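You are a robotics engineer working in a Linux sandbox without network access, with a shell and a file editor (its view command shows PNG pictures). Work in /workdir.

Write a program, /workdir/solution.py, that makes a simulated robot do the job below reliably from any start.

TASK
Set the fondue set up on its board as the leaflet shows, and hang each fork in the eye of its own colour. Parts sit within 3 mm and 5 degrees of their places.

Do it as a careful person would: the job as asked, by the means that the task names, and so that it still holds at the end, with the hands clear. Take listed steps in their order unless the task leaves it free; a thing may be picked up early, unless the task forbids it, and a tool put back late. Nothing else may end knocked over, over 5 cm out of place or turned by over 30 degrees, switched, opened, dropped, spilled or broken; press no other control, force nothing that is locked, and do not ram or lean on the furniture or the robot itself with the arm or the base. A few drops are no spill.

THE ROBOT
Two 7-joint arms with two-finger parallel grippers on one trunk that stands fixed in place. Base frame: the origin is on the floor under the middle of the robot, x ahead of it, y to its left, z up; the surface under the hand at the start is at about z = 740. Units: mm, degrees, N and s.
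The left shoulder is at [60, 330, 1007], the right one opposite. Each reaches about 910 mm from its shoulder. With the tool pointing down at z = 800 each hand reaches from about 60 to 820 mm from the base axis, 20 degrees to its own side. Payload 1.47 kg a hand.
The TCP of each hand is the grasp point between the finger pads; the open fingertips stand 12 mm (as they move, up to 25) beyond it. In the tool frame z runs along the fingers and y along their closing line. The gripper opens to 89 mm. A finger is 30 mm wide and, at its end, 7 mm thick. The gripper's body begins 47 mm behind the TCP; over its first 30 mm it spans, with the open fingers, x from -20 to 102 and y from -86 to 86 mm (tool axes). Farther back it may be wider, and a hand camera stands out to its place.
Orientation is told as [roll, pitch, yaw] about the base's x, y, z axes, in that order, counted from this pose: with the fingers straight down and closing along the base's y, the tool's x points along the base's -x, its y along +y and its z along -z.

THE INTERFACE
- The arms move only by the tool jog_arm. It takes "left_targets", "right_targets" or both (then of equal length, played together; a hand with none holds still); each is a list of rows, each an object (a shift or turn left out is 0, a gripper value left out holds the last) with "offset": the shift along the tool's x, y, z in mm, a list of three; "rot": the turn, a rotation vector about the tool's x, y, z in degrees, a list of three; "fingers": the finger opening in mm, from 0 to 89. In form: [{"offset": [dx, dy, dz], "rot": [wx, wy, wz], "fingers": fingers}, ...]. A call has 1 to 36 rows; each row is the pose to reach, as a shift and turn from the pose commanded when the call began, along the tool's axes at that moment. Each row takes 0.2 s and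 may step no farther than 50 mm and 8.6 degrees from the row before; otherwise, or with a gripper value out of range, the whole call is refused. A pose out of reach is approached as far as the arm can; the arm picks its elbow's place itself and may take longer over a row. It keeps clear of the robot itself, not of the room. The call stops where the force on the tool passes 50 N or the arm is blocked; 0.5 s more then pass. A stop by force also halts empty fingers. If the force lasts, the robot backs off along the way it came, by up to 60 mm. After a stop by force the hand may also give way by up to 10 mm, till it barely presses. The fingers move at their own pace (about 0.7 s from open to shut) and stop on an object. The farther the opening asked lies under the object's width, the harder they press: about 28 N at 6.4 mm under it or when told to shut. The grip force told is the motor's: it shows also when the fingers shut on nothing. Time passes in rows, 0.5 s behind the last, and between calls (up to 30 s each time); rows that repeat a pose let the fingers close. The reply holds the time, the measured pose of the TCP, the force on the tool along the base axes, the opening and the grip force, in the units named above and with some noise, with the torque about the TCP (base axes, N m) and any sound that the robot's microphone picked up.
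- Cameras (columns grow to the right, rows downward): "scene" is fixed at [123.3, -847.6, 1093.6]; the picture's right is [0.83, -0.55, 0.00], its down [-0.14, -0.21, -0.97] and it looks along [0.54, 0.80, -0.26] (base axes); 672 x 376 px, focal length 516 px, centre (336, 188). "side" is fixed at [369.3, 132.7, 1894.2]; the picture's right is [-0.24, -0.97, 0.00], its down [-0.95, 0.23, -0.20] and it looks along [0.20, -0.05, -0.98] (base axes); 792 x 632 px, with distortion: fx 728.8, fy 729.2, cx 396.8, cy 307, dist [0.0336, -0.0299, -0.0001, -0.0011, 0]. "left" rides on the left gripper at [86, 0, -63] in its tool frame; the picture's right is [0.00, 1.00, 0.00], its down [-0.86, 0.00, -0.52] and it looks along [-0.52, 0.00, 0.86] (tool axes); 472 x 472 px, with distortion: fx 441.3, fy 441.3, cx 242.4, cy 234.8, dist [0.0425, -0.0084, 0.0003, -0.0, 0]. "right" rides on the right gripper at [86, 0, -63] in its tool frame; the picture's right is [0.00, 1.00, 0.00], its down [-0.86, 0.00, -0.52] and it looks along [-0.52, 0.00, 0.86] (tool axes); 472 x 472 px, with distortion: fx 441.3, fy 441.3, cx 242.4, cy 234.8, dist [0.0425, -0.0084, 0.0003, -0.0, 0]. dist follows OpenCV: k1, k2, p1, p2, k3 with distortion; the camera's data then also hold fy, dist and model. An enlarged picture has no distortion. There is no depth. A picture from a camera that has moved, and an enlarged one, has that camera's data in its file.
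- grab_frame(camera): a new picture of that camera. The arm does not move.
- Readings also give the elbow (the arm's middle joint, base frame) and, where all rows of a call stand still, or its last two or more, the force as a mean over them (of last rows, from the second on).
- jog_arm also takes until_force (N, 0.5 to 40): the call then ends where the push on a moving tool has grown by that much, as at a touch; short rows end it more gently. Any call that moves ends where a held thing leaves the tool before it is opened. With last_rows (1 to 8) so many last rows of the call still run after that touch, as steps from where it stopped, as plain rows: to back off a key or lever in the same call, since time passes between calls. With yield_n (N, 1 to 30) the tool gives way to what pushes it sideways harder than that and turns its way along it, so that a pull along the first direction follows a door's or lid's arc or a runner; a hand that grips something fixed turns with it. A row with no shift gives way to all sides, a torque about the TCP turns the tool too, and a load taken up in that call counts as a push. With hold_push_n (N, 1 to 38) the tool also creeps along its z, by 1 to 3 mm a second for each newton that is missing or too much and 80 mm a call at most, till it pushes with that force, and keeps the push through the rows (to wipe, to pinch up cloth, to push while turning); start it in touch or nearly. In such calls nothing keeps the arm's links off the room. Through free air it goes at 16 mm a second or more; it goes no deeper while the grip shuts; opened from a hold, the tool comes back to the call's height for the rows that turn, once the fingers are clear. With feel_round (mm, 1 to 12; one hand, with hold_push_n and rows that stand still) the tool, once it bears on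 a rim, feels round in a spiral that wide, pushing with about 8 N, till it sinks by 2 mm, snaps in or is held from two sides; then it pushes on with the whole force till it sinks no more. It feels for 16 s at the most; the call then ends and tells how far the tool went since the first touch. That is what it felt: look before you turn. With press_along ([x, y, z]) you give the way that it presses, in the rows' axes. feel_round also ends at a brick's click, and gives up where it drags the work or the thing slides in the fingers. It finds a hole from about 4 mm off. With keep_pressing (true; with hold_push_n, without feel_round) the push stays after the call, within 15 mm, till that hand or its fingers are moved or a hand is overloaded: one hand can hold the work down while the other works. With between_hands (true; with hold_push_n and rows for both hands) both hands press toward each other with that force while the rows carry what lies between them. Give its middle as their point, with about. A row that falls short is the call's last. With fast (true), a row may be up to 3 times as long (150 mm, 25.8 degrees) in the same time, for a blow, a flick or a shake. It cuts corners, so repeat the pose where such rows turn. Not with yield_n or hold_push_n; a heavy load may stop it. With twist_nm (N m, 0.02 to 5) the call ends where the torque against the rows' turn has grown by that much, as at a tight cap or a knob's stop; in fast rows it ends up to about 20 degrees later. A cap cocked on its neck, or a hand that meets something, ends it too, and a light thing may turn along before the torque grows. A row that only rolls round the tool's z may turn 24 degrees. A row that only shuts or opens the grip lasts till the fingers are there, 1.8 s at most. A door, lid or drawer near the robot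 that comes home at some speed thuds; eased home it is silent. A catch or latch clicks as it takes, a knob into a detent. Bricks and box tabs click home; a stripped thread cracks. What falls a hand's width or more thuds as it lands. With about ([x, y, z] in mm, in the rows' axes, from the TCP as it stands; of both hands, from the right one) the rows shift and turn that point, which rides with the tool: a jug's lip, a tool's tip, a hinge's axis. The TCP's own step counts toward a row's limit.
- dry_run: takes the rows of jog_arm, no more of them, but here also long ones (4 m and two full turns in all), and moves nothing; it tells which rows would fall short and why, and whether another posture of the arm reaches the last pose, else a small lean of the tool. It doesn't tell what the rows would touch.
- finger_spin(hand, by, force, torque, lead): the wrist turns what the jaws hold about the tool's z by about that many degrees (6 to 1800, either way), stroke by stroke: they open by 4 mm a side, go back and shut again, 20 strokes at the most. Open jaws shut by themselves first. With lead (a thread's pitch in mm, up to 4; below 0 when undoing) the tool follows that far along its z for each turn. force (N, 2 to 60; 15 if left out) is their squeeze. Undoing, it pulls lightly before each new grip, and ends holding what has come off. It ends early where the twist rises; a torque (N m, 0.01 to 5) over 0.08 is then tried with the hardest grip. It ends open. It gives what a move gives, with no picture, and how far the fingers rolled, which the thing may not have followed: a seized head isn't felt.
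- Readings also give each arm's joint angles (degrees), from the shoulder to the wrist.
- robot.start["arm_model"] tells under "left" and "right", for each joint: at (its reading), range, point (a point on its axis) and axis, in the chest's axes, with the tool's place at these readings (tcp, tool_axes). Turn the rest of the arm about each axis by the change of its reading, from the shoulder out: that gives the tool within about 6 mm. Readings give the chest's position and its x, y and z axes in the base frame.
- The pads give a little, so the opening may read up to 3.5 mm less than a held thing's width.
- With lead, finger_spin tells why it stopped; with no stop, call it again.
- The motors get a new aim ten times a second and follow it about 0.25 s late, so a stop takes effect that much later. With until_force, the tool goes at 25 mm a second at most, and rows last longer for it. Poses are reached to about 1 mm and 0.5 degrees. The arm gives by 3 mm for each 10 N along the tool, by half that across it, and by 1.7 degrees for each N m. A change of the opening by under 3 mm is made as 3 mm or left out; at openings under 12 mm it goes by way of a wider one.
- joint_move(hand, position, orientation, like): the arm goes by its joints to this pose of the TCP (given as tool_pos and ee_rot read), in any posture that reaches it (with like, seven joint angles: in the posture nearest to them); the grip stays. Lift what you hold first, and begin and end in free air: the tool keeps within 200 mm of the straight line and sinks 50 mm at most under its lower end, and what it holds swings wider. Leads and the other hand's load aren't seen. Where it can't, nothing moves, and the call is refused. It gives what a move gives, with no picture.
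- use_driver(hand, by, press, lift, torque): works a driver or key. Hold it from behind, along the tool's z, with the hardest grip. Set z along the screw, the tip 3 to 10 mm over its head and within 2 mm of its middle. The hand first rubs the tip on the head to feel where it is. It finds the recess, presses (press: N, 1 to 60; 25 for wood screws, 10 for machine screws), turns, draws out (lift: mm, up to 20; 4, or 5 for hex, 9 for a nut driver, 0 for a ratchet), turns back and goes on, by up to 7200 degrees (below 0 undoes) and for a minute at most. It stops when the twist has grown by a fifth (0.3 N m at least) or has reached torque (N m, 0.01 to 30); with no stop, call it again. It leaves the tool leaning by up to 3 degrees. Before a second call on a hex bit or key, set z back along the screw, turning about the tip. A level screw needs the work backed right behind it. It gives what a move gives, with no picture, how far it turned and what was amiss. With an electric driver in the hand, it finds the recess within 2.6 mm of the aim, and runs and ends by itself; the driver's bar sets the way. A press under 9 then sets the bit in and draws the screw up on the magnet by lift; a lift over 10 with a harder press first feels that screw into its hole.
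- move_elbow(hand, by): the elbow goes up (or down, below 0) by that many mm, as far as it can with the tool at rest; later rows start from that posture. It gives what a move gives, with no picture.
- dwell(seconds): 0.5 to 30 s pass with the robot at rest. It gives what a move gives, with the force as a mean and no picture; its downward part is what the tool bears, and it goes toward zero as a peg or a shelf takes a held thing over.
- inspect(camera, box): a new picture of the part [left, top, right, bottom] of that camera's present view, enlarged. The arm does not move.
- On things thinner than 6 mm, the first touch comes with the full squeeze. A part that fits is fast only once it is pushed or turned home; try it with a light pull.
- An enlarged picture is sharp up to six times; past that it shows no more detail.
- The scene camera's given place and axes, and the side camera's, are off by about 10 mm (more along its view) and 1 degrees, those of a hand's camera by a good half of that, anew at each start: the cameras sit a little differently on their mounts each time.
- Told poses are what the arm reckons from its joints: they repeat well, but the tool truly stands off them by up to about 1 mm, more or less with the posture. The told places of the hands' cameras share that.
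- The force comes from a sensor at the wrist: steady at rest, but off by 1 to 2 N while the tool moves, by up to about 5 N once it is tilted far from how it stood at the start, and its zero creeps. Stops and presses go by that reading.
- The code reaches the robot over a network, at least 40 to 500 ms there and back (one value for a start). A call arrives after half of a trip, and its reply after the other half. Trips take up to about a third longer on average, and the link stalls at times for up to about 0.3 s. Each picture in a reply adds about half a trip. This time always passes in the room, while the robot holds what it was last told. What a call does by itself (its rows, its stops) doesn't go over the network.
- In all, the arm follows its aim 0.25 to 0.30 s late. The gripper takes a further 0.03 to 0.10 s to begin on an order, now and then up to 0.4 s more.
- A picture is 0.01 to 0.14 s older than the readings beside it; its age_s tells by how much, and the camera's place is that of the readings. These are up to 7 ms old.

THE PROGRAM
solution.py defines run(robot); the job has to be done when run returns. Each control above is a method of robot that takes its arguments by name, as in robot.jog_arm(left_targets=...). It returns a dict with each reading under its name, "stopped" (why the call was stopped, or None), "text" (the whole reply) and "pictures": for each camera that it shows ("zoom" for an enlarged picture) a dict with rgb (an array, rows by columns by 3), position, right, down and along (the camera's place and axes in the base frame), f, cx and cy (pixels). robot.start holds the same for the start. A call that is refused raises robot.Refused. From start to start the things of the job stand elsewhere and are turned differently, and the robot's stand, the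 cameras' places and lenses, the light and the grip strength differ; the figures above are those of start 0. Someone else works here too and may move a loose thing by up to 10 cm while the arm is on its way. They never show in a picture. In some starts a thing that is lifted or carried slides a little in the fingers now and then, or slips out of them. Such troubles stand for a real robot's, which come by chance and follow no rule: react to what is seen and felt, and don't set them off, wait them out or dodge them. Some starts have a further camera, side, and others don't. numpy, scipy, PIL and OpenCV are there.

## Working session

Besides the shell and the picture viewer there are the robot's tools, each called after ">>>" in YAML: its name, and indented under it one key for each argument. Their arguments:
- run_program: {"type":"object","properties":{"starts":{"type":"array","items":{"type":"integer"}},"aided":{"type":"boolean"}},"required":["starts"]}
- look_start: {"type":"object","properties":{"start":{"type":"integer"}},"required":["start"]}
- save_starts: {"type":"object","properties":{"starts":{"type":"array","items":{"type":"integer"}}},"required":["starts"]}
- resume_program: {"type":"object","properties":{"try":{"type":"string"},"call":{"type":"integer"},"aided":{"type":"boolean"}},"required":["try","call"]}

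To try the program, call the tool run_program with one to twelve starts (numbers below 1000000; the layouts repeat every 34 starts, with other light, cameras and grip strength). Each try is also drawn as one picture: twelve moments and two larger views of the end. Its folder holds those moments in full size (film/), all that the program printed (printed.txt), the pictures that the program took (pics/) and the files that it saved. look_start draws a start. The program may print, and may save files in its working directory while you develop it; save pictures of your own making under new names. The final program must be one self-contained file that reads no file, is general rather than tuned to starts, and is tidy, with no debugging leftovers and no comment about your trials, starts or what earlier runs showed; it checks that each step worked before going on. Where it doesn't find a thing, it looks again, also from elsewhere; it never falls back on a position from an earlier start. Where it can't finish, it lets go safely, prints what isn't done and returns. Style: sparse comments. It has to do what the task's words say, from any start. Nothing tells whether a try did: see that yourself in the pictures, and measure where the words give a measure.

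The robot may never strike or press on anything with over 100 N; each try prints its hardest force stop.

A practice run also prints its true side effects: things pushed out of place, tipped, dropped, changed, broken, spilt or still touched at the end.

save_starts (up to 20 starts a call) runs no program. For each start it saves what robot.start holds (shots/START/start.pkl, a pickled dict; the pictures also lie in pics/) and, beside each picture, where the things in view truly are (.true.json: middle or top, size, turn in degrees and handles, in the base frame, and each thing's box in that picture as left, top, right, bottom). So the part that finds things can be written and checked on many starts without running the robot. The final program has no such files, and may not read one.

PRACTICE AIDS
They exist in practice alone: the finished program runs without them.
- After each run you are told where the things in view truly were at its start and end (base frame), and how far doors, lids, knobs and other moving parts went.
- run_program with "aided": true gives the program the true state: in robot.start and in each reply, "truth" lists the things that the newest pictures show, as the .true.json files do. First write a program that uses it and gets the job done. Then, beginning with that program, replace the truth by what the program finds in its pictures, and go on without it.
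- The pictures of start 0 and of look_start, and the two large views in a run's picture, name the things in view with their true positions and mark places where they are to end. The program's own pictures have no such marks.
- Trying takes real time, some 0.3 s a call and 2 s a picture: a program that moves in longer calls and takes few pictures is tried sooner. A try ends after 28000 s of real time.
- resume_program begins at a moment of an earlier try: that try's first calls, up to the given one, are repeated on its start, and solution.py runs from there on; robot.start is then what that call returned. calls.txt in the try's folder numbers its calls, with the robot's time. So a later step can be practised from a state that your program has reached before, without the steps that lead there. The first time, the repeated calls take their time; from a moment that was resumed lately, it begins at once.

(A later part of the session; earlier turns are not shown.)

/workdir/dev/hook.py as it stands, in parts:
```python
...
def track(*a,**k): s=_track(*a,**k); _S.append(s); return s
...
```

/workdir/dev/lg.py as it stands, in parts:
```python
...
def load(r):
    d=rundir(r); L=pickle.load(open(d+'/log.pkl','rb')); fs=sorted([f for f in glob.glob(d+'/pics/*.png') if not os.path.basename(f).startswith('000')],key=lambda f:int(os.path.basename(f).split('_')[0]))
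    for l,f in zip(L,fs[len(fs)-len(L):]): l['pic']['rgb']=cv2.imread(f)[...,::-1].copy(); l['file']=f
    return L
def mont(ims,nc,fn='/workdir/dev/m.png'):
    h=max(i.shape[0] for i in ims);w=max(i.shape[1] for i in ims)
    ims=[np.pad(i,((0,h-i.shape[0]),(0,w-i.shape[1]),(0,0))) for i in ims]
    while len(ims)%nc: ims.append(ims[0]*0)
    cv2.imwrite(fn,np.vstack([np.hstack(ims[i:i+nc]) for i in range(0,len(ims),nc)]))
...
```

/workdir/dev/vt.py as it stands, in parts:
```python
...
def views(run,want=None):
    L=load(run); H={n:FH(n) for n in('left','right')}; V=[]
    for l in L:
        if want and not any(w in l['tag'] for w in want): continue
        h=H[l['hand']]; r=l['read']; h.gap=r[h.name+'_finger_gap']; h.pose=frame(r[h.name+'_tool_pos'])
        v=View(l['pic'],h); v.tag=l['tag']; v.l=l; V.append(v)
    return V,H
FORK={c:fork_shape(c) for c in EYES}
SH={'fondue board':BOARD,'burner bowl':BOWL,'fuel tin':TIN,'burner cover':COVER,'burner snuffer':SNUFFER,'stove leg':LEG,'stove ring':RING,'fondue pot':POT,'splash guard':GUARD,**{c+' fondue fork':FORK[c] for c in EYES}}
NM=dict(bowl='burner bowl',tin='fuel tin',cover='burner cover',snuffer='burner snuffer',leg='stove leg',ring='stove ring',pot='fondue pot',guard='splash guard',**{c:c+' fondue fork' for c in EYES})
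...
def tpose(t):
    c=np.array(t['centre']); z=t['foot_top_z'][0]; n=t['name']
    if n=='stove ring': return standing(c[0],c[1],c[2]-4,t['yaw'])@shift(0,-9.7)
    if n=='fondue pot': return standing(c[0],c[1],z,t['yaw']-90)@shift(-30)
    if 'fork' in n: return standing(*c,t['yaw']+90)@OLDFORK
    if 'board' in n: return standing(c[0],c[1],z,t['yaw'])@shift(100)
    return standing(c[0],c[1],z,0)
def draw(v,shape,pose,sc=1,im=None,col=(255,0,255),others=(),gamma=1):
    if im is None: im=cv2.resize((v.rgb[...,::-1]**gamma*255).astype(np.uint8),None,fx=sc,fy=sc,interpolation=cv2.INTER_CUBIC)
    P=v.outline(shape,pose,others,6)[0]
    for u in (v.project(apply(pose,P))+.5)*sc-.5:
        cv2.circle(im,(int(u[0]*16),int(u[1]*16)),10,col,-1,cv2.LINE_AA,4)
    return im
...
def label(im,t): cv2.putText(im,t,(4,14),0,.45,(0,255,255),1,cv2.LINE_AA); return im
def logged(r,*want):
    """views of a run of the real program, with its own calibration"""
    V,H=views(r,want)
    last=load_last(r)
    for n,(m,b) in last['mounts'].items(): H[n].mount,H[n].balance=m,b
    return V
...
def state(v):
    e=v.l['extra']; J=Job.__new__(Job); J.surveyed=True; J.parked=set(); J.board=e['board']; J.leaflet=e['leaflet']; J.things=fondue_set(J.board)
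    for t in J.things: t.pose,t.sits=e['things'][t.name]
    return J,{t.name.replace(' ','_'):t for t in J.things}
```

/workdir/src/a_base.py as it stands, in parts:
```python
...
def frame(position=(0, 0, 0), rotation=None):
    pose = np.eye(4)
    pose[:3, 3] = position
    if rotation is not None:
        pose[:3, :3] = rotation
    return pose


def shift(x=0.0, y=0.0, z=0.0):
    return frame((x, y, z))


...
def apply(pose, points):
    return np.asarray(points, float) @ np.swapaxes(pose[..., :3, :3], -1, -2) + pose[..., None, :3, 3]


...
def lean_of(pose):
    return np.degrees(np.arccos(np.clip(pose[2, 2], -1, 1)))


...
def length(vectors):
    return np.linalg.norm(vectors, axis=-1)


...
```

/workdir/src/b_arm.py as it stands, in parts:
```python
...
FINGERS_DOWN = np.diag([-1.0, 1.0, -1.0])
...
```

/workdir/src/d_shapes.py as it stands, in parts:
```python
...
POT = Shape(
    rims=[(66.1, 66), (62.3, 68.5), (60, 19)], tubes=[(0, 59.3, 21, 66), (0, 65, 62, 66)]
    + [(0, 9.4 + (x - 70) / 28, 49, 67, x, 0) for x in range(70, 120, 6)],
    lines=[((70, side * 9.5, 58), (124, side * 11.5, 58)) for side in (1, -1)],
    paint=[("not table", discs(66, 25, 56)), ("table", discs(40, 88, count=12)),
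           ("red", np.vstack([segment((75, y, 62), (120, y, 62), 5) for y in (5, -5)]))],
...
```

```bash
cd /workdir; python - <<'E'
import pickle
L=pickle.load(open('/workdir/runs/014_start45/log.pkl','rb'))
ids=[i for i,l in enumerate(L) if 'leg_2' in l['tag'] or 'leg_3' in l['tag']]
for i in ids[:26]:
    l=L[i]; print(i,l['tag'],[([round(c,1) for c in t['centre']],t['foot_top_z'],t.get('size')) for t in l['truth'] or [] if 'leg' in t['name'] and t['centre'][2]>805], l['read']['right_tool_pos'])
print(L[ids[2]]['truth'][0])
E
python dev/lg.py runs/014_start45 "[45,46,47,48,49,54,55,56]" 4 1; cat runs/014_start45/out.txt | cut -c1-200 | grep -v confirm | sed -n '141,200p' | grep -v "^.*sight.*xx"
```

```text
43 look leg_2 [] [684.1, -375.0, 921.7]
44 look leg_2 [] [687.2, -374.7, 886.6]
45 sight leg_2 [([594.0, 54.0, 890.0], [850.0, 930.0], [12.0, 12.0, 80.0])] [590.1, 52.1, 924.3]
46 hover leg_2 [([595.0, 57.0, 822.0], [781.0, 862.0], [12.0, 12.0, 80.0])] [596.1, 57.5, 855.9]
47 hover leg_2 [([595.0, 57.0, 821.0], [780.0, 861.0], [12.0, 12.0, 80.0])] [596.0, 57.6, 854.9]
48 hover leg_2 [([596.0, 56.0, 821.0], [781.0, 862.0], [12.0, 12.0, 80.0])] [596.9, 57.3, 855.7]
49 hover leg_2 [([595.0, 57.0, 821.0], [780.0, 862.0], [12.0, 12.0, 80.0])] [596.3, 57.8, 855.3]
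50 find leg_2 [] [605.7, -369.2, 959.2]
51 look leg_2 [] [684.3, -374.9, 921.6]
52 look leg_2 [] [687.8, -375.2, 886.6]
53 sight leg_2 [([594.0, 55.0, 890.0], [850.0, 930.0], [12.0, 12.0, 80.0])] [589.9, 51.7, 923.8]
54 hover leg_2 [([594.0, 55.0, 827.0], [787.0, 867.0], [12.0, 12.0, 80.0])] [589.9, 51.9, 861.3]
55 after leg_2 [] [574.8, 40.5, 936.7]
56 look leg_3 [] [699.3, -295.6, 921.4]
57 look leg_3 [] [702.9, -297.0, 887.2]
58 find leg_3 [] [640.0, -300.8, 959.2]
59 look leg_3 [] [699.4, -296.3, 922.0]
60 look leg_3 [] [702.4, -296.3, 887.0]
61 sight leg_3 [([596.0, -52.0, 955.0], [915.0, 995.0], [12.0, 12.0, 80.0])] [590.3, -51.3, 988.9]
62 hover leg_3 [([601.0, -53.0, 823.0], [782.0, 863.0], [12.0, 12.0, 80.0])] [602.4, -53.0, 856.6]
63 hover leg_3 [([601.0, -53.0, 822.0], [782.0, 863.0], [12.0, 12.0, 80.0])] [602.7, -53.0, 856.3]
64 hover leg_3 [([601.0, -53.0, 822.0], [782.0, 863.0], [12.0, 12.0, 80.0])] [603.0, -52.9, 856.3]
65 hover leg_3 [([601.0, -53.0, 823.0], [782.0, 864.0], [12.0, 12.0, 80.0])] [603.2, -52.8, 856.7]
66 find leg_3 [] [622.2, -299.4, 959.1]
67 look leg_3 [] [699.2, -296.0, 922.1]
68 look leg_3 [] [702.1, -296.0, 886.8]
{'name': 'fondue board', 'centre': [628.0, -60.0, 812.0], 'size': [310.0, 170.0, 145.0], 'yaw': -89.0, 'tilt': 0, 'foot_top_z': [740.0, 885.0]}
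159
[502 860s] blue fork right tilt 38 margin 21
[512 876s]   picked gap 12.7 force 27.6
[524 886s]   sight 0.30/1.00 0.57/1.00 0.70/1.00 held moved [-1.5 -0.2 -1.7 -0.1  1.9  0.1]  board [0.4 0.4] -0.0 err[0.2 0.6 0. ]
[527 890s]   sight 0.55/1.00 0.53/1.00 0.77/1.00 held moved [ 0.   0.   0.   0.  -0.  -0.1]  board [0.3 0.9] -0.0 err[0.1 1.  0. ]
[531 905s]   lower -0.8 [-0.6 -0.4  1.4]
[534 908s]   verify blue fork True 0.64/1.00 0.60/1.00 0.60/1.00 [ 0.2 -0.5  0. ] err[-0.8 -0.  58. ]
[534 908s] red fork right tilt 34 margin 22
[543 922s]   picked gap 12.7 force 27.8
[553 932s]   sight 0.62/1.00 0.61/1.00 0.64/1.00 held moved [-0.4 -0.1 -0.9 -0.2 -0.1 -0.2]  board [0.3 0.8] -0.2 err[ 0.2  0.9 -0. ]
[556 935s]   sight 0.62/1.00 0.62/1.00 0.79/1.00 held moved [-0.   0.  -0.   0.   0.  -0.1]  board [0.3 1.2] -0.2 err[ 0.2  1.3 -0. ]
[560 950s]   lower -0.8 [-0.8 -0.1  1.7]
[563 953s]   verify red fork True 0.63/1.00 0.66/1.00 0.66/1.00 [ 0.3 -0.6 -0. ] err[-1.2 -0.2 58. ]
[563 953s] white fork right tilt 30 margin 17
[572 969s]   picked gap 12.7 force 27.7
[576 976s]   sight 0.57/1.00 0.57/1.00 0.62/1.00 held moved [-0.2 -0.1 -0.7  0.1 -0.  -0. ]  board [0.1 0.7] -0.2 err[-0.2  0.7  0. ]
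[579 979s]   sight 0.60/1.00 0.63/1.00 0.74/1.00 held moved [-0.   0.   0.  -0.  -0.  -0.1]  board [0.1 1. ] -0.2 err[-0.2  1.   0. ]
[584 995s]   lower hover white_fork HIGH 7.9 [-0.9 -0.1  1.6]
[587 998s]   verify white fork True 0.58/1.00 0.60/1.00 0.60/1.00 [ 0.1 -1.2  0. ] err[-1.2 -0.7 58. ]
[587 998s] purple fork right tilt 34 margin 23
[597 1016s]   picked gap 12.7 force 27.4
[603 1023s]   sight 0.08/1.00 0.37/1.00 0.60/1.00 held moved [-14.5   0.7   6.1  -0.   10.8  -0. ] SLID board [0.  0.8] -0.3 err[-0.1  0.8  0. ]
[606 1026s]   sight 0.33/1.00 0.26/1.00 0.48/1.00 held moved [-0.6 -1.2 -0.9  0.   0.2 -0.1]  board [0.1 1. ] -0.2 err[ 0.  1. -0.]
[608 1030s]   lower hover purple_fork HIGH 120.7 [-0.8 -0.2  1.6]
[612 1033s]   sight 0.34/1.00 0.32/1.00 0.52/1.00 held moved [-0.   0.   0.   0.   0.  -0.1]  board [0.4 0.9] -0.2 err[ 0.2  0.9 -0. ]
[614 1037s]   lower hover purple_fork HIGH 120.5 [-0.9  0.   1.4]
[618 1040s]   sight 0.32/1.00 0.32/1.00 0.53/1.00 held moved [ 0.   0.  -0.   0.  -0.  -0.1]  board [0.2 0.7] -0.2 err[ 0.   0.8 -0. ]
[620 1044s]   lower hover purple_fork HIGH 120.5 [-0.6  0.   1.6]
[624 1046s]   sight 0.34/1.00 0.32/1.00 0.55/1.00 held moved [-0.   0.   0.1  0.1  0.  -0. ]  board [0.  0.6] -0.1 err[-0.1  0.7 -0. ]
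[626 1050s]   lower hover purple_fork HIGH 120.8 [-0.6  0.2  1.4]
[627 1052s]   SETBACK hover purple_fork in deliver: it does not go in 
[636 1068s]   set down purple fork [ 403.4 -394.1  761. ]
[644 1081s]   found purple fork [ 404.6 -394.6  761. ]  
[644 1081s] purple fork right tilt 34 margin 22
[656 1100s]   picked gap 12.7 force 27.9
[662 1107s]   sight 0.54/1.00 0.55/1.00 0.59/1.00 held moved [-0.3 -0.2 -2.  -0.1 -0.  -0.2]  board [-0.1  0.7] -0.3 err[-0.2  0.7  0. ]
[665 1111s]   sight 0.51/1.00 0.51/1.00 0.72/1.00 held moved [-0.   0.  -0.3  0.  -0.  -0.2]  board [0.  1.2] -0.3 err[-0.1  1.2  0. ]
[669 1126s]   lower -2.3 [-1.  -0.1  1.8]
[672 1129s]   verify purple fork True 0.54/1.00 0.62/1.00 0.61/1.00 [ 0.2 -0.   0. ] 
```

View /workdir/dev/m.png

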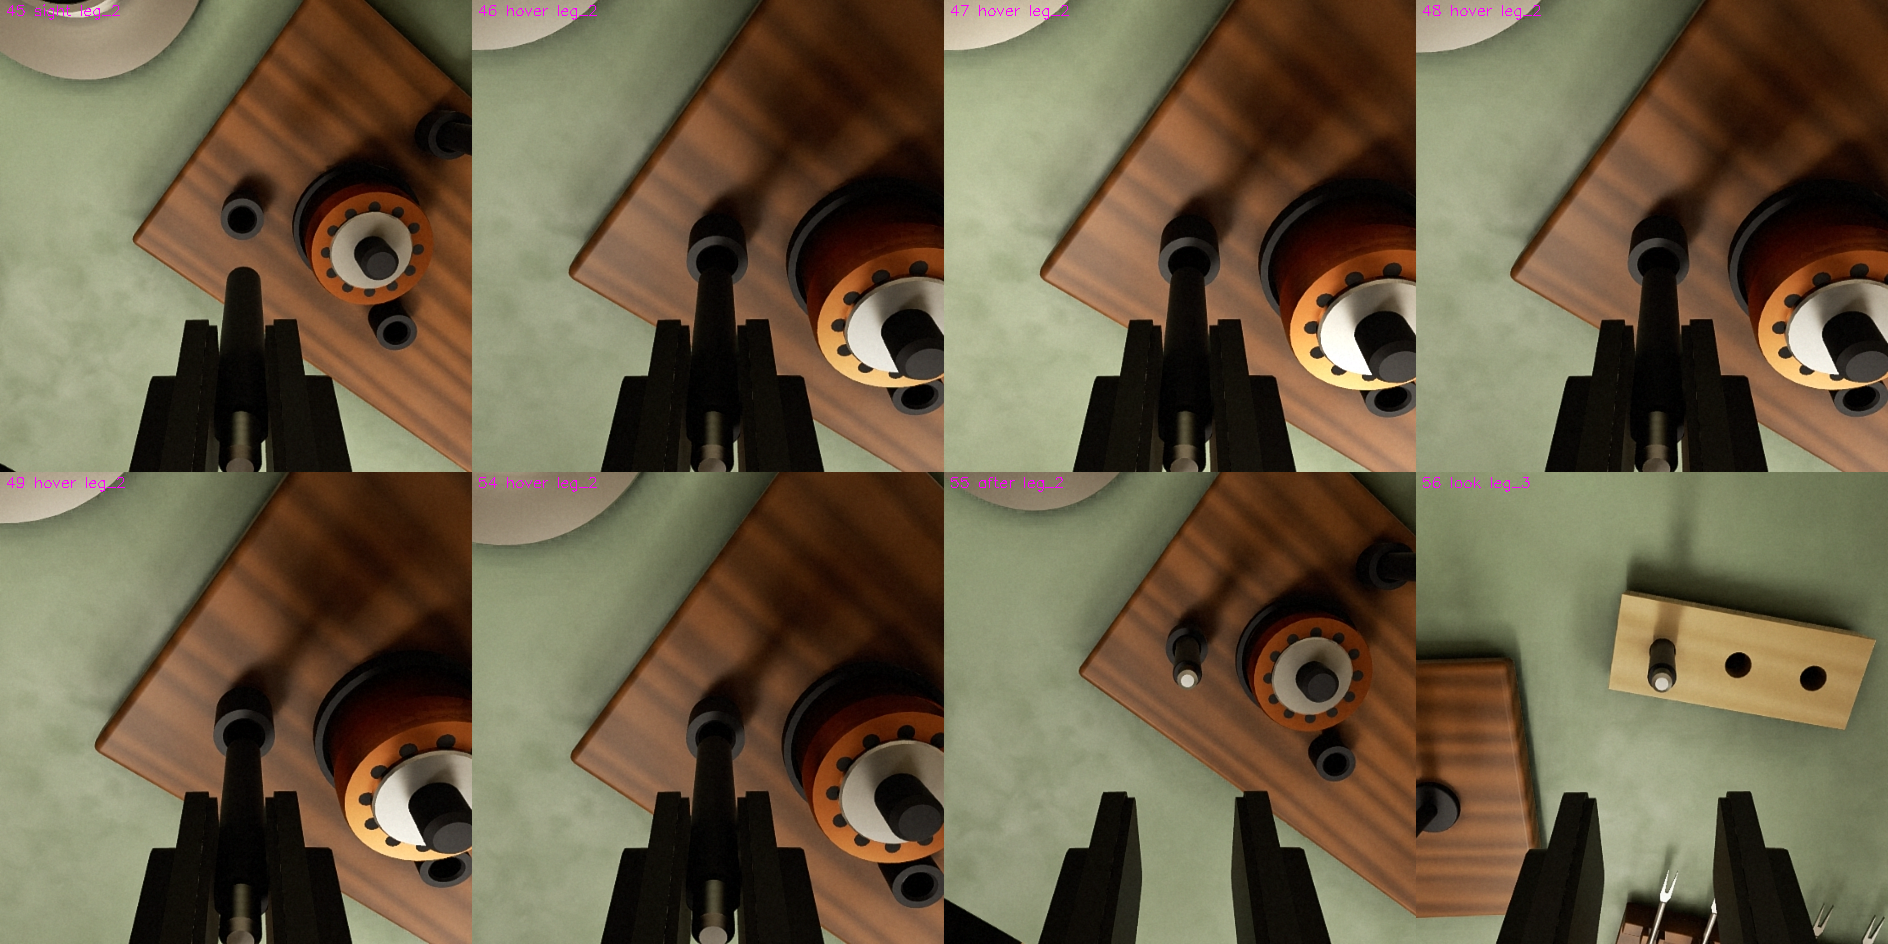

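```bash
cd /workdir/dev; cat > s1.py <<'E'
from vt import *
import glob
TN={'snuffer':'burner snuffer','pot':'fondue pot'}
def tname(tag):
    n=tag.split(' ',1)[1].replace('_',' ')
    return TN.get(n,'stove leg' if 'leg' in n else n.replace(' fork',' fondue fork'))
for r in sorted(glob.glob('/workdir/runs/01[24]_*')):
    if not os.path.exists(r+'/log.pkl'): continue
    L=pickle.load(open(r+'/log.pkl','rb')); held0=None
    for i,l in enumerate(L):
        if l['tag'].startswith('look'): held0=None
        if l['tag'].split()[0] in('sight','hover') and l['truth']:
            h=l['hand']; rd=l['read']
            tool=frame(rd[h+'_tool_pos'],Rotation.from_euler('xyz',rd[h+'_ee_rot'],degrees=True).as_matrix()@FINGERS_DOWN)
            if held0 is None: held0=l['extra']['held']
            P=tool@held0; n=tname(l['tag'])
            c={'burner bowl':(0,0,13),'fuel tin':(0,0,16),'burner cover':(0,0,7),'burner snuffer':(0,0,12),'stove leg':(0,0,40),'stove ring':None,'fondue pot':(30,0,34),'splash guard':(0,0,13)}.get(n,(0,0,-57.5))
            T=[t for t in l['truth'] if t['name']==n]
            if not T: continue
            if c is None: c=(0,0,4)
            e=apply(P,[c])[0]; t=min(T,key=lambda t:length(t['centre']-e)); d=np.array(t['centre'])-e
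            if n=='stove ring': d=tpose(t)[:3,3]-P[:3,3]
            if length(d)>3.2 or t['tilt']>2: print(r[-7:],i,l['tag'],'world',d.round(1),'tool',(tool[:3,:3].T@d).round(1),'tilt',t['tilt'],'model lean %.1f'%lean_of(P),'tool tilt %.0f'%(180-lean_of(tool)),'gap',rd[h+'_finger_gap'])
E
python s1.py
```

```text
start40 81 sight pot world [ 1.3 -0.1 -6. ] tool [-1.  -0.2  6.1] tilt 1 model lean 0.1 tool tilt 10 gap 7.9
start40 82 hover pot world [ 1.3  0.7 -5.7] tool [-0.2  0.2  5.9] tilt 4 model lean 2.3 tool tilt 12 gap 7.9
start40 101 sight yellow_fork world [-9.3 -0.1  1.2] tool [-3.6 -0.1 -8.7] tilt 6 model lean 0.0 tool tilt 60 gap 12.8
start40 102 sight yellow_fork world [-9.3 -0.1  2.2] tool [-2.7 -0.1 -9.2] tilt 6 model lean 0.0 tool tilt 60 gap 12.8
start40 103 hover yellow_fork world [-9.  -0.6  0.7] tool [-3.2  0.4 -8.4] tilt 0 model lean 5.0 tool tilt 65 gap 12.8
start40 104 hover yellow_fork world [-9.  -0.6  0.7] tool [-3.2  0.4 -8.4] tilt 0 model lean 5.0 tool tilt 65 gap 12.8
start44 60 sight pot world [-1.9  4.8 -0.4] tool [-4.4 -2.4 -1.2] tilt 1 model lean 0.1 tool tilt 18 gap 8.8
start44 61 hover pot world [-1.7  4.  -1. ] tool [-3.9 -2.  -0.4] tilt 0 model lean 0.7 tool tilt 18 gap 8.8
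start45 46 hover leg_2 world [-0.4 -0.2  0.3] tool [-0.4 -0.1 -0.4] tilt 9 model lean 9.4 tool tilt 3 gap 11.5
start45 47 hover leg_2 world [-0.3 -0.3  0.3] tool [-0.4  0.  -0.4] tilt 9 model lean 9.4 tool tilt 3 gap 11.5
start45 48 hover leg_2 world [-0.2 -1.  -0.5] tool [-0.8  0.6  0.4] tilt 9 model lean 9.4 tool tilt 3 gap 11.5
start45 49 hover leg_2 world [-0.7 -0.3 -0.1] tool [-0.7 -0.2  0. ] tilt 9 model lean 9.6 tool tilt 2 gap 11.5
start45 62 hover leg_3 world [0.1 0.2 0.3] tool [ 0.1 -0.2 -0.3] tilt 12 model lean 11.6 tool tilt 0 gap 11.5
start45 63 hover leg_3 world [ 0.1  0.  -0.4] tool [ 0.1 -0.   0.4] tilt 12 model lean 12.1 tool tilt 0 gap 11.5
start45 64 hover leg_3 world [-0.3  0.  -0.4] tool [-0.3  0.   0.4] tilt 12 model lean 11.9 tool tilt 0 gap 11.5
start45 65 hover leg_3 world [-0.5 -0.1  0.2] tool [-0.5  0.1 -0.2] tilt 12 model lean 11.9 tool tilt 0 gap 11.5
start45 70 hover leg_3 world [ 0.  -0.1  0.1] tool [ 0.   0.1 -0.1] tilt 10 model lean 10.0 tool tilt 2 gap 11.5
start45 71 hover leg_3 world [ 0.6 -0.1 -0.2] tool [0.6 0.  0.2] tilt 10 model lean 10.1 tool tilt 2 gap 11.5
start45 72 hover leg_3 world [-0.1 -0.5  0.5] tool [-0.1  0.5 -0.5] tilt 11 model lean 10.7 tool tilt 1 gap 11.5
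start45 73 hover leg_3 world [-0.1 -0.1  0.7] tool [-0.   0.1 -0.7] tilt 10 model lean 10.0 tool tilt 2 gap 11.5
start45 78 hover leg_3 world [-0.6 -0.4  0.3] tool [-0.6  0.5 -0.3] tilt 10 model lean 10.3 tool tilt 2 gap 11.5
start45 79 hover leg_3 world [-0.1 -0.5 -0.2] tool [-0.1  0.5  0.2] tilt 10 model lean 10.3 tool tilt 2 gap 11.5
start45 80 hover leg_3 world [-0.5 -0.2  0.3] tool [-0.5  0.3 -0.3] tilt 10 model lean 10.3 tool tilt 2 gap 11.5
start45 81 hover leg_3 world [-0.4  0.3  0.1] tool [-0.4 -0.2 -0.1] tilt 11 model lean 10.6 tool tilt 1 gap 11.5
start45 95 sight pot world [-3.1  0.2  2.6] tool [-2.1 -0.6 -3.4] tilt 3 model lean 0.1 tool tilt 18 gap 7.7
start45 96 hover pot world [-3.4  0.7  2.8] tool [-2.1 -1.3 -3.6] tilt 1 model lean 2.6 tool tilt 16 gap 7.7
start45 121 sight blue_fork world [ 3.9  0.1 -1.2] tool [1.4 0.2 3.9] tilt 2 model lean 0.2 tool tilt 52 gap 12.7
start46 61 sight pot world [ 0.7 -3.7  1.9] tool [-1.7 -3.7 -1.3] tilt 1 model lean 0.1 tool tilt 10 gap 7.6
start46 62 hover pot world [ 0.6 -4.   1.3] tool [-1.6 -3.8 -0.8] tilt 0 model lean 1.3 tool tilt 8 gap 7.6
start46 71 sight green_fork world [  1.    1.3 113.6] tool [ 99.   -0.1 -55.7] tilt 180 model lean 0.6 tool tilt 60 gap 12.9
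start46 72 sight green_fork world [  1.    1.3 113.6] tool [ 99.   -0.1 -55.7] tilt 180 model lean 0.6 tool tilt 60 gap 12.9
start46 73 hover green_fork world [  0.5   1.1 113.2] tool [ 98.8  -0.2 -55.3] tilt 180 model lean 0.4 tool tilt 60 gap 12.9
start46 74 hover green_fork world [  0.5   1.1 114.2] tool [ 99.6  -0.2 -55.8] tilt 180 model lean 0.4 tool tilt 60 gap 12.9
start47 61 sight stove_ring world [0.9 3.1 0.1] tool [-3.  -0.9 -0.8] tilt 0 model lean 0.2 tool tilt 12 gap 14.3
start47 62 hover stove_ring world [ 1.2  3.  -0.1] tool [-3.  -1.1 -0.6] tilt 2 model lean 1.9 tool tilt 12 gap 14.3
start47 68 sight pot world [ 0.2  2.4 -4.6] tool [ 0.6 -2.3  4.6] tilt 3 model lean 0.1 tool tilt 18 gap 8.1
start47 69 hover pot world [ 0.3  1.6 -5.4] tool [ 0.3 -1.8  5.3] tilt 0 model lean 3.6 tool tilt 15 gap 8.1
start48 63 sight pot world [-2.5 12.   2.8] tool [-9.2  0.3 -8.6] tilt 3 model lean 0.3 tool tilt 32 gap 8.8
start48 64 hover pot world [-2.9 12.   3.5] tool [-9.2  0.2 -9. ] tilt 1 model lean 2.9 tool tilt 29 gap 8.8
start48 70 sight pot world [-2.5  3.3  1. ] tool [-2.9 -2.2 -2.2] tilt 1 model lean 0.3 tool tilt 18 gap 7.5
start48 71 hover pot world [-2.   3.4  1.1] tool [-2.4 -2.5 -2.2] tilt 0 model lean 0.7 tool tilt 17 gap 7.5
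start49 55 sight stove_ring world [-0.2 -4.8 -0.5] tool [-4.5  1.1 -1.4] tilt 0 model lean 0.0 tool tilt 24 gap 14.8
start49 56 hover stove_ring world [ 0.4 -5.9 -0.3] tool [-5.3  1.8 -2. ] tilt 0 model lean 0.4 tool tilt 24 gap 14.8
start49 60 sight pot world [-2.7 -0.   1.9] tool [-2.  -0.3 -2.6] tilt 3 model lean 0.1 tool tilt 18 gap 7.8
start49 61 hover pot world [-3.7 -0.2  1.9] tool [-3.  -0.5 -2.8] tilt 2 model lean 2.7 tool tilt 17 gap 7.8
start51 60 sight pot world [1.2 2.9 0.8] tool [-1.9  2.6 -0.4] tilt 1 model lean 0.1 tool tilt 10 gap 7.7
start51 61 hover pot world [0.9 3.4 1.8] tool [-1.8  3.3 -1.3] tilt 0 model lean 1.4 tool tilt 8 gap 7.7
start51 87 sight blue_fork world [  0.9  -0.6 113.9] tool [ 99.2   0.6 -56.1] tilt 180 model lean 0.4 tool tilt 60 gap 12.7
start51 88 sight blue_fork world [  0.9  -0.6 113.9] tool [ 99.2   0.6 -56.1] tilt 180 model lean 0.4 tool tilt 60 gap 12.7
start51 89 hover blue_fork world [  0.4  -0.2 114. ] tool [ 98.9   0.1 -56.7] tilt 180 model lean 0.4 tool tilt 60 gap 12.7
start51 90 hover blue_fork world [  0.4  -0.2 114. ] tool [ 98.9   0.1 -56.7] tilt 180 model lean 0.4 tool tilt 60 gap 12.7
```

```bash
cd /workdir; grep -h -A1 "left the tool" runs/01[24]*/out.txt | cut -c1-190 | sed 's/stopped in row//; s/the held thing left the tool; the commanded//' ; grep -l "left the tool" runs/0{08,09,10,11}*/*.txt | head; for f in runs/011*/out.txt runs/010*/out.txt; do grep -H -B2 "left the tool" $f | cut -c1-170; done 2>/dev/null | head -40; grep -H "SETBACK" runs/014_start{44,47,48,49,51}/out.txt | cut -c1-190
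```

```text
[189 313s]    [stopped]  5 (right hand):  pose is now the measured one
[189 313s]   SETBACK look leg_3 in transfer:  5 (right hand):  pose is now the measured one 
[195 320s]   found leg 3 [ 742.  -131.6  745. ] err[0.  0.4 0. ] 0.79/0.95 0.55/0.66 0.21/0.90 0.19/0.72 0.08/0.70
--
[403 692s]    [stopped]  11 (left hand):  pose is now the measured one
[403 692s]   SETBACK look yellow_fork in transfer:  11 (left hand):  pose is now the measured one 
[409 700s]   found yellow fork [ 420.3 -131.6  746.5] err[  1.8   0.4 -11.5] 0.79/0.55 0.43/0.77 0.82/0.57 0.44/0.76
--
[375 636s]    [stopped]  6 (right hand):  pose is now the measured one
[375 636s]   SETBACK look red_fork in transfer:  6 (right hand):  pose is now the measured one 
[381 645s]   found red fork [ 436.9 -330.3  761. ] err[-0.1 -0.3  0. ] 0.66/1.00 0.40/1.00 0.64/1.00 0.39/1.00
--
[230 402s]    [stopped]  5 (right hand):   moved [ 0. -0. 93.] gap 0.0
[230 402s]   SETBACK look leg_3 in transfer: slip 
--
[380 694s]    [stopped]  4 (right hand):   moved [174. 137. 312.] gap 0.0
[380 694s]    [sound] ['heard: thud']
--
[69 133s]    [stopped]  9 (left hand):  p moved [ 71. -24.  98.] gap 0.0
[69 133s]   SETBACK look burner_bowl in transfer: slip 
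--
[204 351s]    [stopped]  5 (right hand):   moved [-0.  0. 91.] gap 0.0
[204 351s]   SETBACK look leg_3 in transfer: slip 
--
[267 549s]    [stopped]  4 (right hand):   moved [ 1.  0. 61.] gap 0.0
[267 549s]   SETBACK look green_fork in transfer: slip 
--
[383 765s]    [stopped]  8 (right hand):   moved [200. 187. 221.] gap 0.0
[383 765s]   SETBACK hover red_fork in lower: it slipped out 
runs/011_start22/out.txt
runs/011_start22/out.txt-  seat [655.3 -22.2 760. ] ([655.0, -22.0, 800.0], -73.0, 0, [760.0, 840.0])
runs/011_start22/out.txt-ring left az 71 tilt 12 spin -53 marg 30
runs/011_start22/out.txt:   [stopped] 177 stopped in row 4 (left hand): the held thing left the tool; the commanded pose is now the measured one
runs/011_start22/out.txt:  SETBACK ring Setback('stopped in row 4 (left hand): the held thing left the tool; the commanded pose is now the measured one') [(array([462.1, 
runs/011_start22/out.txt-  now ([513.0, 271.0, 756.0], -110.0, 0, [752.0, 760.0])
runs/011_start22/out.txt-ring left az 55 tilt 12 spin -37 marg 30
runs/011_start22/out.txt:   [stopped] 191 stopped in row 4 (left hand): the held thing left the tool; the commanded pose is now the measured one
runs/011_start22/out.txt:  SETBACK ring Setback('stopped in row 4 (left hand): the held thing left the tool; the commanded pose is now the measured one') [(array([465.5, 
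runs/014_start44/out.txt:[268 463s]   SETBACK look green_fork in pick: joint_move was refused: it found no way there 
runs/014_start47/out.txt:[69 133s]   SETBACK look burner_bowl in transfer: slip 
runs/014_start47/out.txt:[204 351s]   SETBACK look leg_3 in transfer: slip 
runs/014_start47/out.txt:[290 495s]   SETBACK look pot in confirm: it is not where it was 0.78/0.40
runs/014_start48/out.txt:[126 247s]   SETBACK look snuffer in pick: the fingers closed to 0 mm 
runs/014_start48/out.txt:[257 500s]   SETBACK look pot in confirm: it is not where it was 0.84/0.20
runs/014_start49/out.txt:[235 454s]   SETBACK after pot in transfer: it is not in its place 
runs/014_start51/out.txt:[267 549s]   SETBACK look green_fork in transfer: slip 
runs/014_start51/out.txt:[383 765s]   SETBACK hover red_fork in lower: it slipped out 
runs/014_start51/out.txt:[396 789s]   SETBACK look white_fork in pick: the left hand fell short by 8 mm and 0 degree 
runs/014_start51/out.txt:[407 808s]   SETBACK look white_fork in pick: the left hand fell short by 7 mm and 0 degree 
runs/014_start51/out.txt:[419 830s]   SETBACK look white_fork in pick: the left hand fell short by 9 mm and 0 degree 
runs/014_start51/out.txt:[431 851s]   SETBACK look white_fork in pick: the left hand fell short by 10 mm and 0 degre 
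runs/014_start51/out.txt:[443 872s]   SETBACK look white_fork in pick: the left hand fell short by 10 mm and 0 degre 
runs/014_start51/out.txt:[455 893s]   SETBACK look white_fork in pick: the left hand fell short by 10 mm and 0 degre 
runs/014_start51/out.txt:[467 915s]   SETBACK look white_fork in pick: the left hand fell short by 10 mm and 0 degre 
```

```bash
cd /workdir; for s in 44 47 48 49; do echo $s; grep -n -i "pot" -A6 runs/014_start$s/out.txt | grep -v "guard" | cut -c1-200 | head -24; done | head -90
```

```text
44
69:[218 385s] pot left tilt 18 margin 30
70-[222 389s]   confirm 0.84/0.89 err[ 0.3 -0.   0. ]
71-[224 392s]   confirm 0.77/0.78 err[-0.   0.1  0. ]
72-[227 398s]   picked gap 8.4 force 22.0
73-[230 406s]   sight 0.72/1.00 0.73/1.00 0.42/1.00 held moved [ 1.6 -2.3  0.7 -0.4  0.5 -0.3]  board [0.6 0. ] -0.1 err[-0.2 -0.3  0. ]
74-[232 408s]   sight 0.69/1.00 0.70/1.00 0.26/1.00 held moved [-0.  -0.  -0.2 -0.   0.1 -0. ]  board [ 0.3 -0. ] -0.1 err[-0.6 -0.3  0. ]
75-[235 417s]   lower 0.2 [-0.2  0.3 -1.3]
76:[238 420s]   verify pot True 0.63/1.00 0.85/0.51 0.79/1.00 [-0.8  0.   0. ] err[-0.6 -0.2  1. ]
78-[242 425s]   confirm 0.81/0.94 err[-0.6 -1.1  0. ]
79-[244 427s]   confirm 0.71/0.93 err[-0.6 -1.   0. ]
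80-[247 433s]   picked gap 78.8 force 22.5
81-[250 440s]   sight 0.61/1.00 0.61/1.00 0.64/1.00 held moved [-0.6 -0.4  1.8  0.1  0.7 -0. ]  board [ 0.4 -0.7] 0.4 err[ 1.  -0.8 -0. ]
82-[252 442s]   sight 0.55/1.00 0.56/1.00 0.60/1.00 held moved [ 0.   0.1  0.1 -0.1  0.2  0. ]  board [ 0.6 -0.8] 0.4 err[ 1.2 -1.  -0. ]
47
83:[251 427s] pot left tilt 18 margin 30
84-[255 431s]   confirm 0.88/0.88 err[-0.8 -1.7 -0. ]
85-[257 434s]   confirm 0.77/0.96 err[-0.2 -1.1 -0. ]
86-[260 440s]   picked gap 8.4 force 28.2
87:[265 454s]   set down pot [550. 450. 740.]
88:[265 454s] pot left tilt 18 margin 30
89-[269 459s]   confirm 0.90/0.77 err[-0.3 -1.1  0. ]
90-[271 461s]   confirm 0.76/0.84 err[-0.7  0.6 -0. ]
91-[274 467s]   picked gap 8.4 force 28.1
92-[277 476s]   sight 0.60/1.00 0.70/1.00 0.60/1.00 held moved [-1.4 -0.8 -3.8 -2.8  2.3  0.9] SLID board [-0.   0.3] 0.1 err[-0.7 -0.5 -0. ]
93-[279 478s]   sight 0.64/1.00 0.64/1.00 0.60/1.00 held moved [-0.2 -0.1  0.4  0.   0.1  0.1]  board [-0.3  0.4] 0.1 err[-0.9 -0.3 -0. ]
94-[281 484s]   lower 0.8 [-0.3 -0.3 -1.5]
95:[284 487s]   verify pot True 0.80/1.00 0.84/0.79 0.88/0.70 BAD [-0.1  0.3  0. ] lean 0.0 err[-0.3 -0.5  1. ]
96:[284 487s] pot left tilt 18 margin 30
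97-[288 492s]   confirm 0.88/0.71 err[-1.  -0.7  1. ]
98:[290 495s]   SETBACK look pot in confirm: it is not where it was 0.78/0.40
99:[295 501s]   verify pot True 0.87/1.00 0.83/0.96 0.87/0.98 [ 0.4 -0.9 -0. ] err[-1.2 -0.5  1. ]
100:[295 501s]   found pot sits  
102-[299 506s]   confirm 0.79/0.95 err[-0.1 -0.2  0. ]
103-[301 508s]   confirm 0.66/0.92 err[-1.  0.  0.]
104-[304 514s]   picked gap 76.4 force 27.8
105-[307 520s]   sight 0.70/1.00 0.71/1.00 0.82/1.00 held moved [-0.1 -0.5  1.2  0.1  0.1  0. ]  board [ 2.9 -0.2] -1.5 err[-2.3 -0.9 -0. ]
106-[309 523s]   sight 0.68/1.00 0.68/1.00 0.58/1.00 held moved [ 0.  -0.1 -0.   0.1  0.   0. ]  board [ 2.8 -0.2] -1.5 err[-2.3 -0.9 -0. ]
48
74:[233 449s] pot left tilt 31 margin 30
75-[237 457s]   confirm 0.80/0.94 err[-0.7  0.3 -0. ]
76-[239 459s]   confirm 0.75/0.93 err[-0.8 -0.  -0. ]
77-[242 467s]   picked gap 8.8 force 27.8
78-[246 480s]   sight 0.36/1.00 0.59/1.00 0.58/1.00 held moved [ 5.2 -6.2 -0.8  1.8 -2.1 -1.5] SLID board [0.  0.5] 0.1 err[-0.3  0.6 -0. ]
79-[248 483s]   sight 0.63/1.00 0.63/1.00 0.66/1.00 held moved [-0.5 -0.7  0.6 -0.4  0.3  0.2]  board [-0.1  0.7] 0.1 err[-0.5  0.8  0. ]
80-[250 490s]   lower -1.3 [-0.7  0.2 -0.9]
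81:[253 494s]   verify pot True 0.90/1.00 0.80/0.54 0.85/0.70 BAD [-0.6 -1.6  0. ] lean 0.0 err[-0.4 -0.2  1. ]
82:[253 494s] pot left tilt 18 margin 30
83:[257 500s]   SETBACK look pot in confirm: it is not where it was 0.84/0.20
84:[262 507s]   verify pot True 0.82/1.00 0.76/0.65 0.80/0.75 BAD [-0.7 -2.2 -0. ] lean 0.0 err[-0.3  0.3  1. ]
85:[262 507s]   found pot [638.4 112.1 830. ] err[-0.3  0.3  1. ] 
86:[262 507s] pot left tilt 18 margin 30
87-[266 513s]   confirm 0.79/0.90 err[-0.2  0.3  1. ]
88-[268 516s]   confirm 0.78/0.64 err[-0.8  0.2  1. ]
89-[271 522s]   picked gap 7.2 force 27.8
90-[273 525s]   sight 0.70/1.00 0.70/1.00 0.55/1.00 held moved [ 2.6 -0.8  1.3  1.1  0.2 -0.8]  board [-0.6  0.5] -0.0 err[-1.1  0.6  0. ]
91-[275 528s]   sight 0.74/1.00 0.74/1.00 0.61/1.00 held moved [ 0.  -0.   0.   0.1  0.1 -0.1]  board [-0.4  0.2] -0.0 err[-1.   0.3  0. ]
92-[277 534s]   lower 0.3 [-0.2 -0.3 -1. ]
93:[280 538s]   verify pot True 0.83/1.00 0.79/0.59 0.87/0.65 [-0.4  0.2 -0. ] err[-0.1  0.   1. ]
95-[285 545s]   confirm 0.78/0.94 err[0.1 0.3 0. ]
96-[287 548s]   confirm 0.75/0.89 err[-0.3  0.1  0. ]
97-[290 555s]   picked gap 78.8 force 27.0
98-[293 561s]   sight 0.71/1.00 0.71/1.00 0.77/1.00 held moved [ 0.   0.4 -0.2  0.2 -0.4  0. ]  board [-0.  -0.1] -0.1 err[-0.8 -0.  -0. ]
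49
69:[213 408s] pot left tilt 18 margin 30
70-[219 419s]   confirm 0.87/0.80 err[-0.2  0.  -0. ]
71-[221 422s]   confirm 0.88/0.64 err[-0.6 -0.2 -0. ]
72-[224 429s]   picked gap 7.8 force 27.6
73-[227 438s]   sight 0.63/1.00 0.72/1.00 0.59/1.00 held moved [ 3.   3.5  3.8  2.7  0.4 -1.1] SLID board [-0.  -0.2] -0.0 err[-0.1 -0.4 -0. ]
74-[229 441s]   sight 0.69/1.00 0.78/1.00 0.57/1.00 held moved [ 0.2 -0.7  0.9 -0.3 -0.1 -0.6]  board [-0.1 -0.1] -0.0 err[-0.2 -0.2 -0. ]
75-[232 450s]   lower 3.1 [-0.4  0.  -1. ]
76:[235 454s]   verify pot False 0.87/1.00 0.87/0.00 0.90/0.00 False 
77:[235 454s]   SETBACK after pot in transfer: it is not in its place 
78:[240 461s]   verify pot True 0.87/1.00 0.83/0.98 0.87/1.00 [-0.7 -0.9  0. ] err[-0.3  0.1  1. ]
79:[240 461s]   found pot sits  
81-[244 466s]   confirm 0.76/0.88 err[ 0.2 -0.5  0. ]
82-[246 469s]   confirm 0.71/0.91 err[-0.5 -0.2  0. ]
83-[249 476s]   picked gap 78.8 force 27.7
84-[252 482s]   sight 0.76/1.00 0.76/1.00 0.78/1.00 held moved [ 0.2  0.2  0.5 -0.1 -0.3  0. ]  board [ 0.4 -0.4] -0.1 err[-0.8 -0.6 -0. ]
85-[254 485s]   sight 0.69/1.00 0.69/1.00 0.84/1.00 held moved [ 0.  -0.  -0.   0.1  0.  -0. ]  board [ 0.3 -0.4] -0.1 err[-1.  -0.6 -0. ]
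```

```bash
cd /workdir/dev; cat > s2.py <<'E'
from vt import *
import pickle
V=logged('/workdir/runs/014_start45','sight leg')
ims=[]
for v in V[1:5]:
    J,T=state(v); t=T[v.tag.split()[1]]; held=v.l['extra']['held']; kind=t.kind
    shape, pads, droop = replace(kind.shape, paint=[]), v.tool @ shift(z=16), 0.4
    firm = track(v, shape, v.tool @ held, (2, 1.5, 2, 0, 0, 0),(1, 1, 1, droop, 1.2, droop), pads, lever=50)
    slid = track(v, shape, firm.pose, (10, 0, 10, 0, 10, 0), (3, 0.5, 3, droop, 3, droop), pads, lever=50)
    print(firm.edges,firm.share,slid.edges,slid.share)
    for s in (firm,slid):
        ims.append(draw(v,shape,s.pose,3,gamma=.5)[720:,530:930])
mont(ims,4)
E
python s2.py
```

```text
0.6321913560415272 0.55 0.7916784308791309 0.3416666666666667
0.6788485443799706 0.6 0.6782919732569876 0.6
0.6393008139287667 0.57 0.9159622337503703 0.29838709677419356
0.6264850571979331 0.5392156862745098 0.8366101555103748 0.319672131147541
```

View /workdir/dev/m.png

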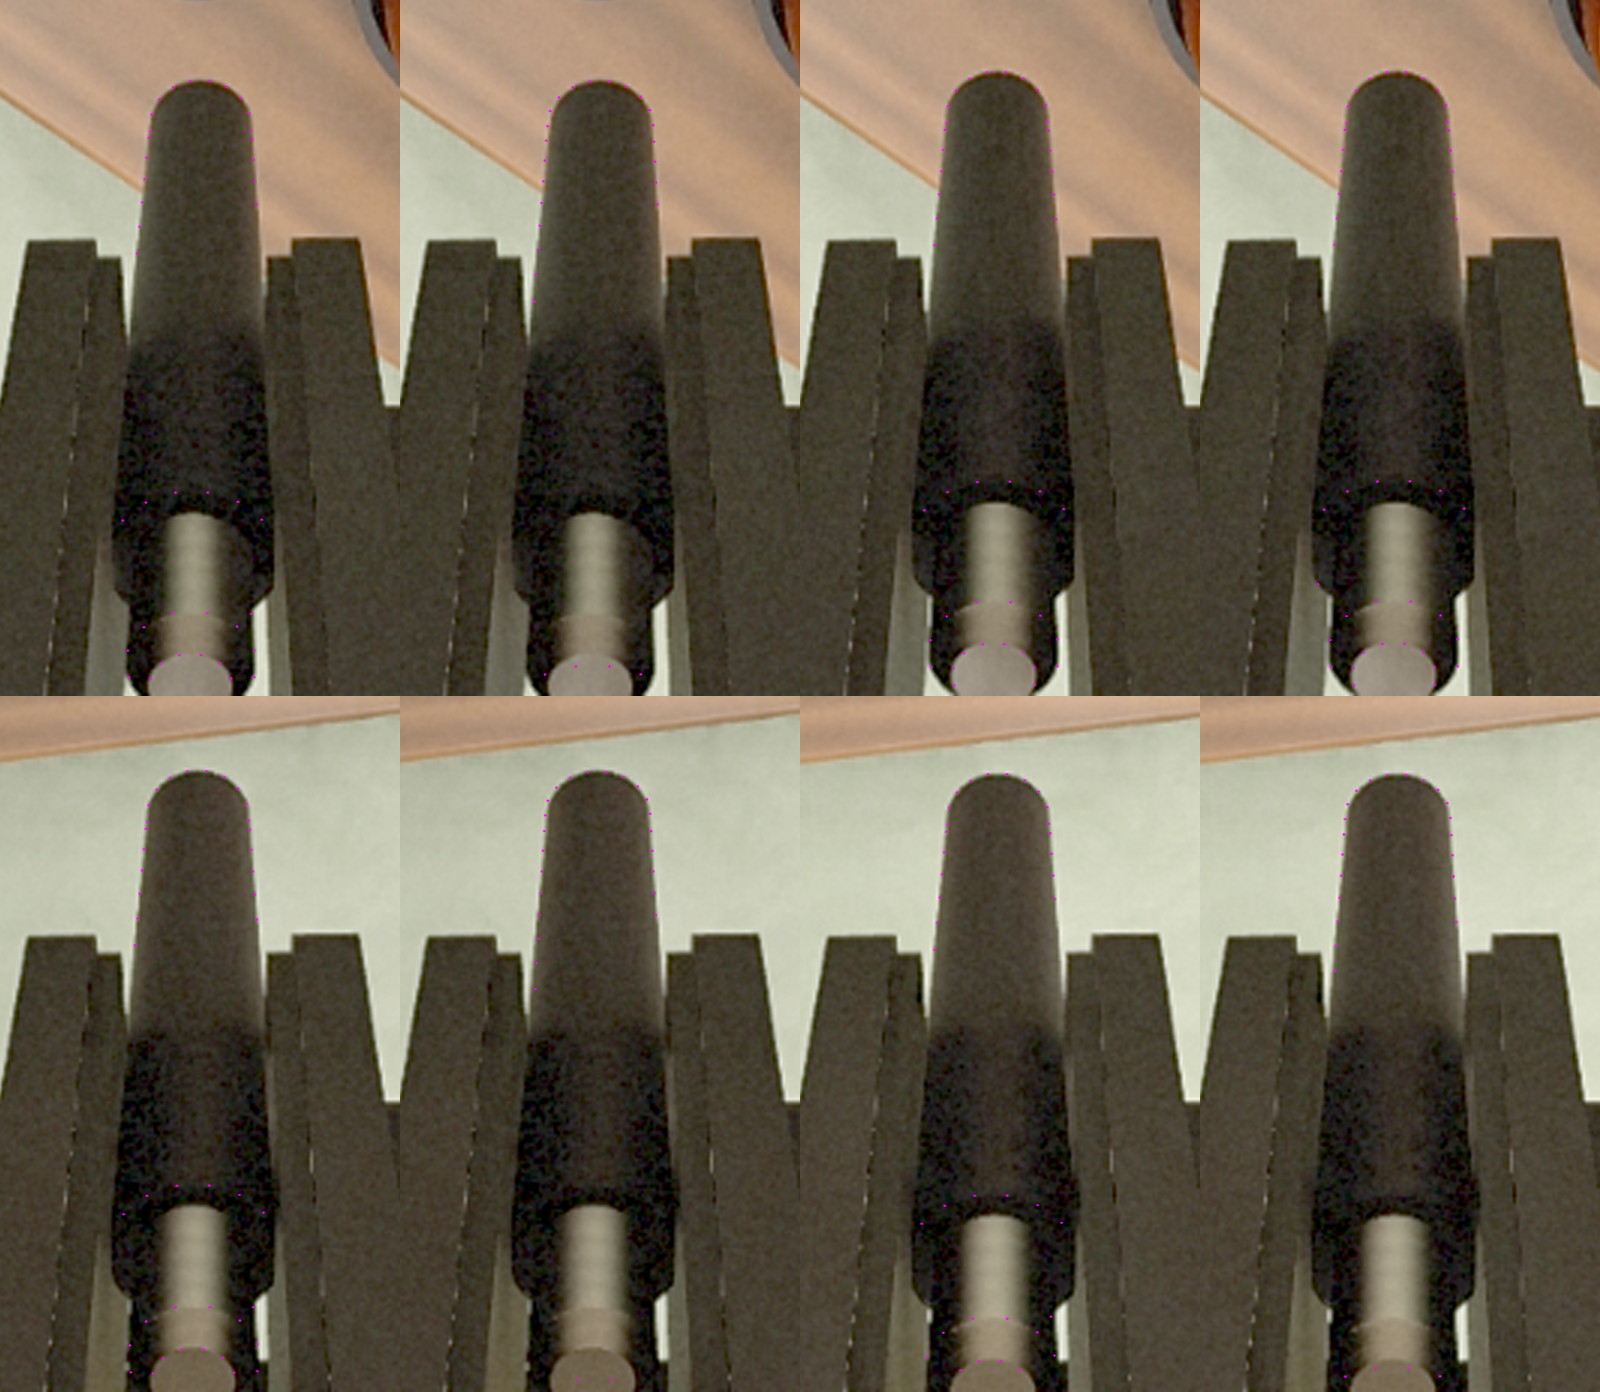

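```bash
cd /workdir/dev; cat > s3.py <<'E'
from vt import *
ims=[]
V=logged('/workdir/runs/014_start45','sight purple','hover purple')
for v in [V[0],V[1],V[3],V[11]]:
    J,T=state(v); t=T[v.tag.split()[1]]; held=v.l['extra']['held']; kind=t.kind
    ims.append(label(draw(v,kind.shape,v.tool@held,1,gamma=.7),v.tag))
for r in (44,46,48,49):
    V=logged('/workdir/runs/014_start%d'%r,'hover pot','after pot')
    v=V[0]; ims.append(label(draw(v,POT,v.tool@v.l['extra']['held'],1,gamma=.7),v.tag+str(r)))
    v=[v for v in V if 'after' in v.tag][0]; ims.append(label(draw(v,POT,v.l['extra']['pose'],1,gamma=.7),v.tag))
mont(ims,4)
E
python s3.py
```

```text
(no output)
```

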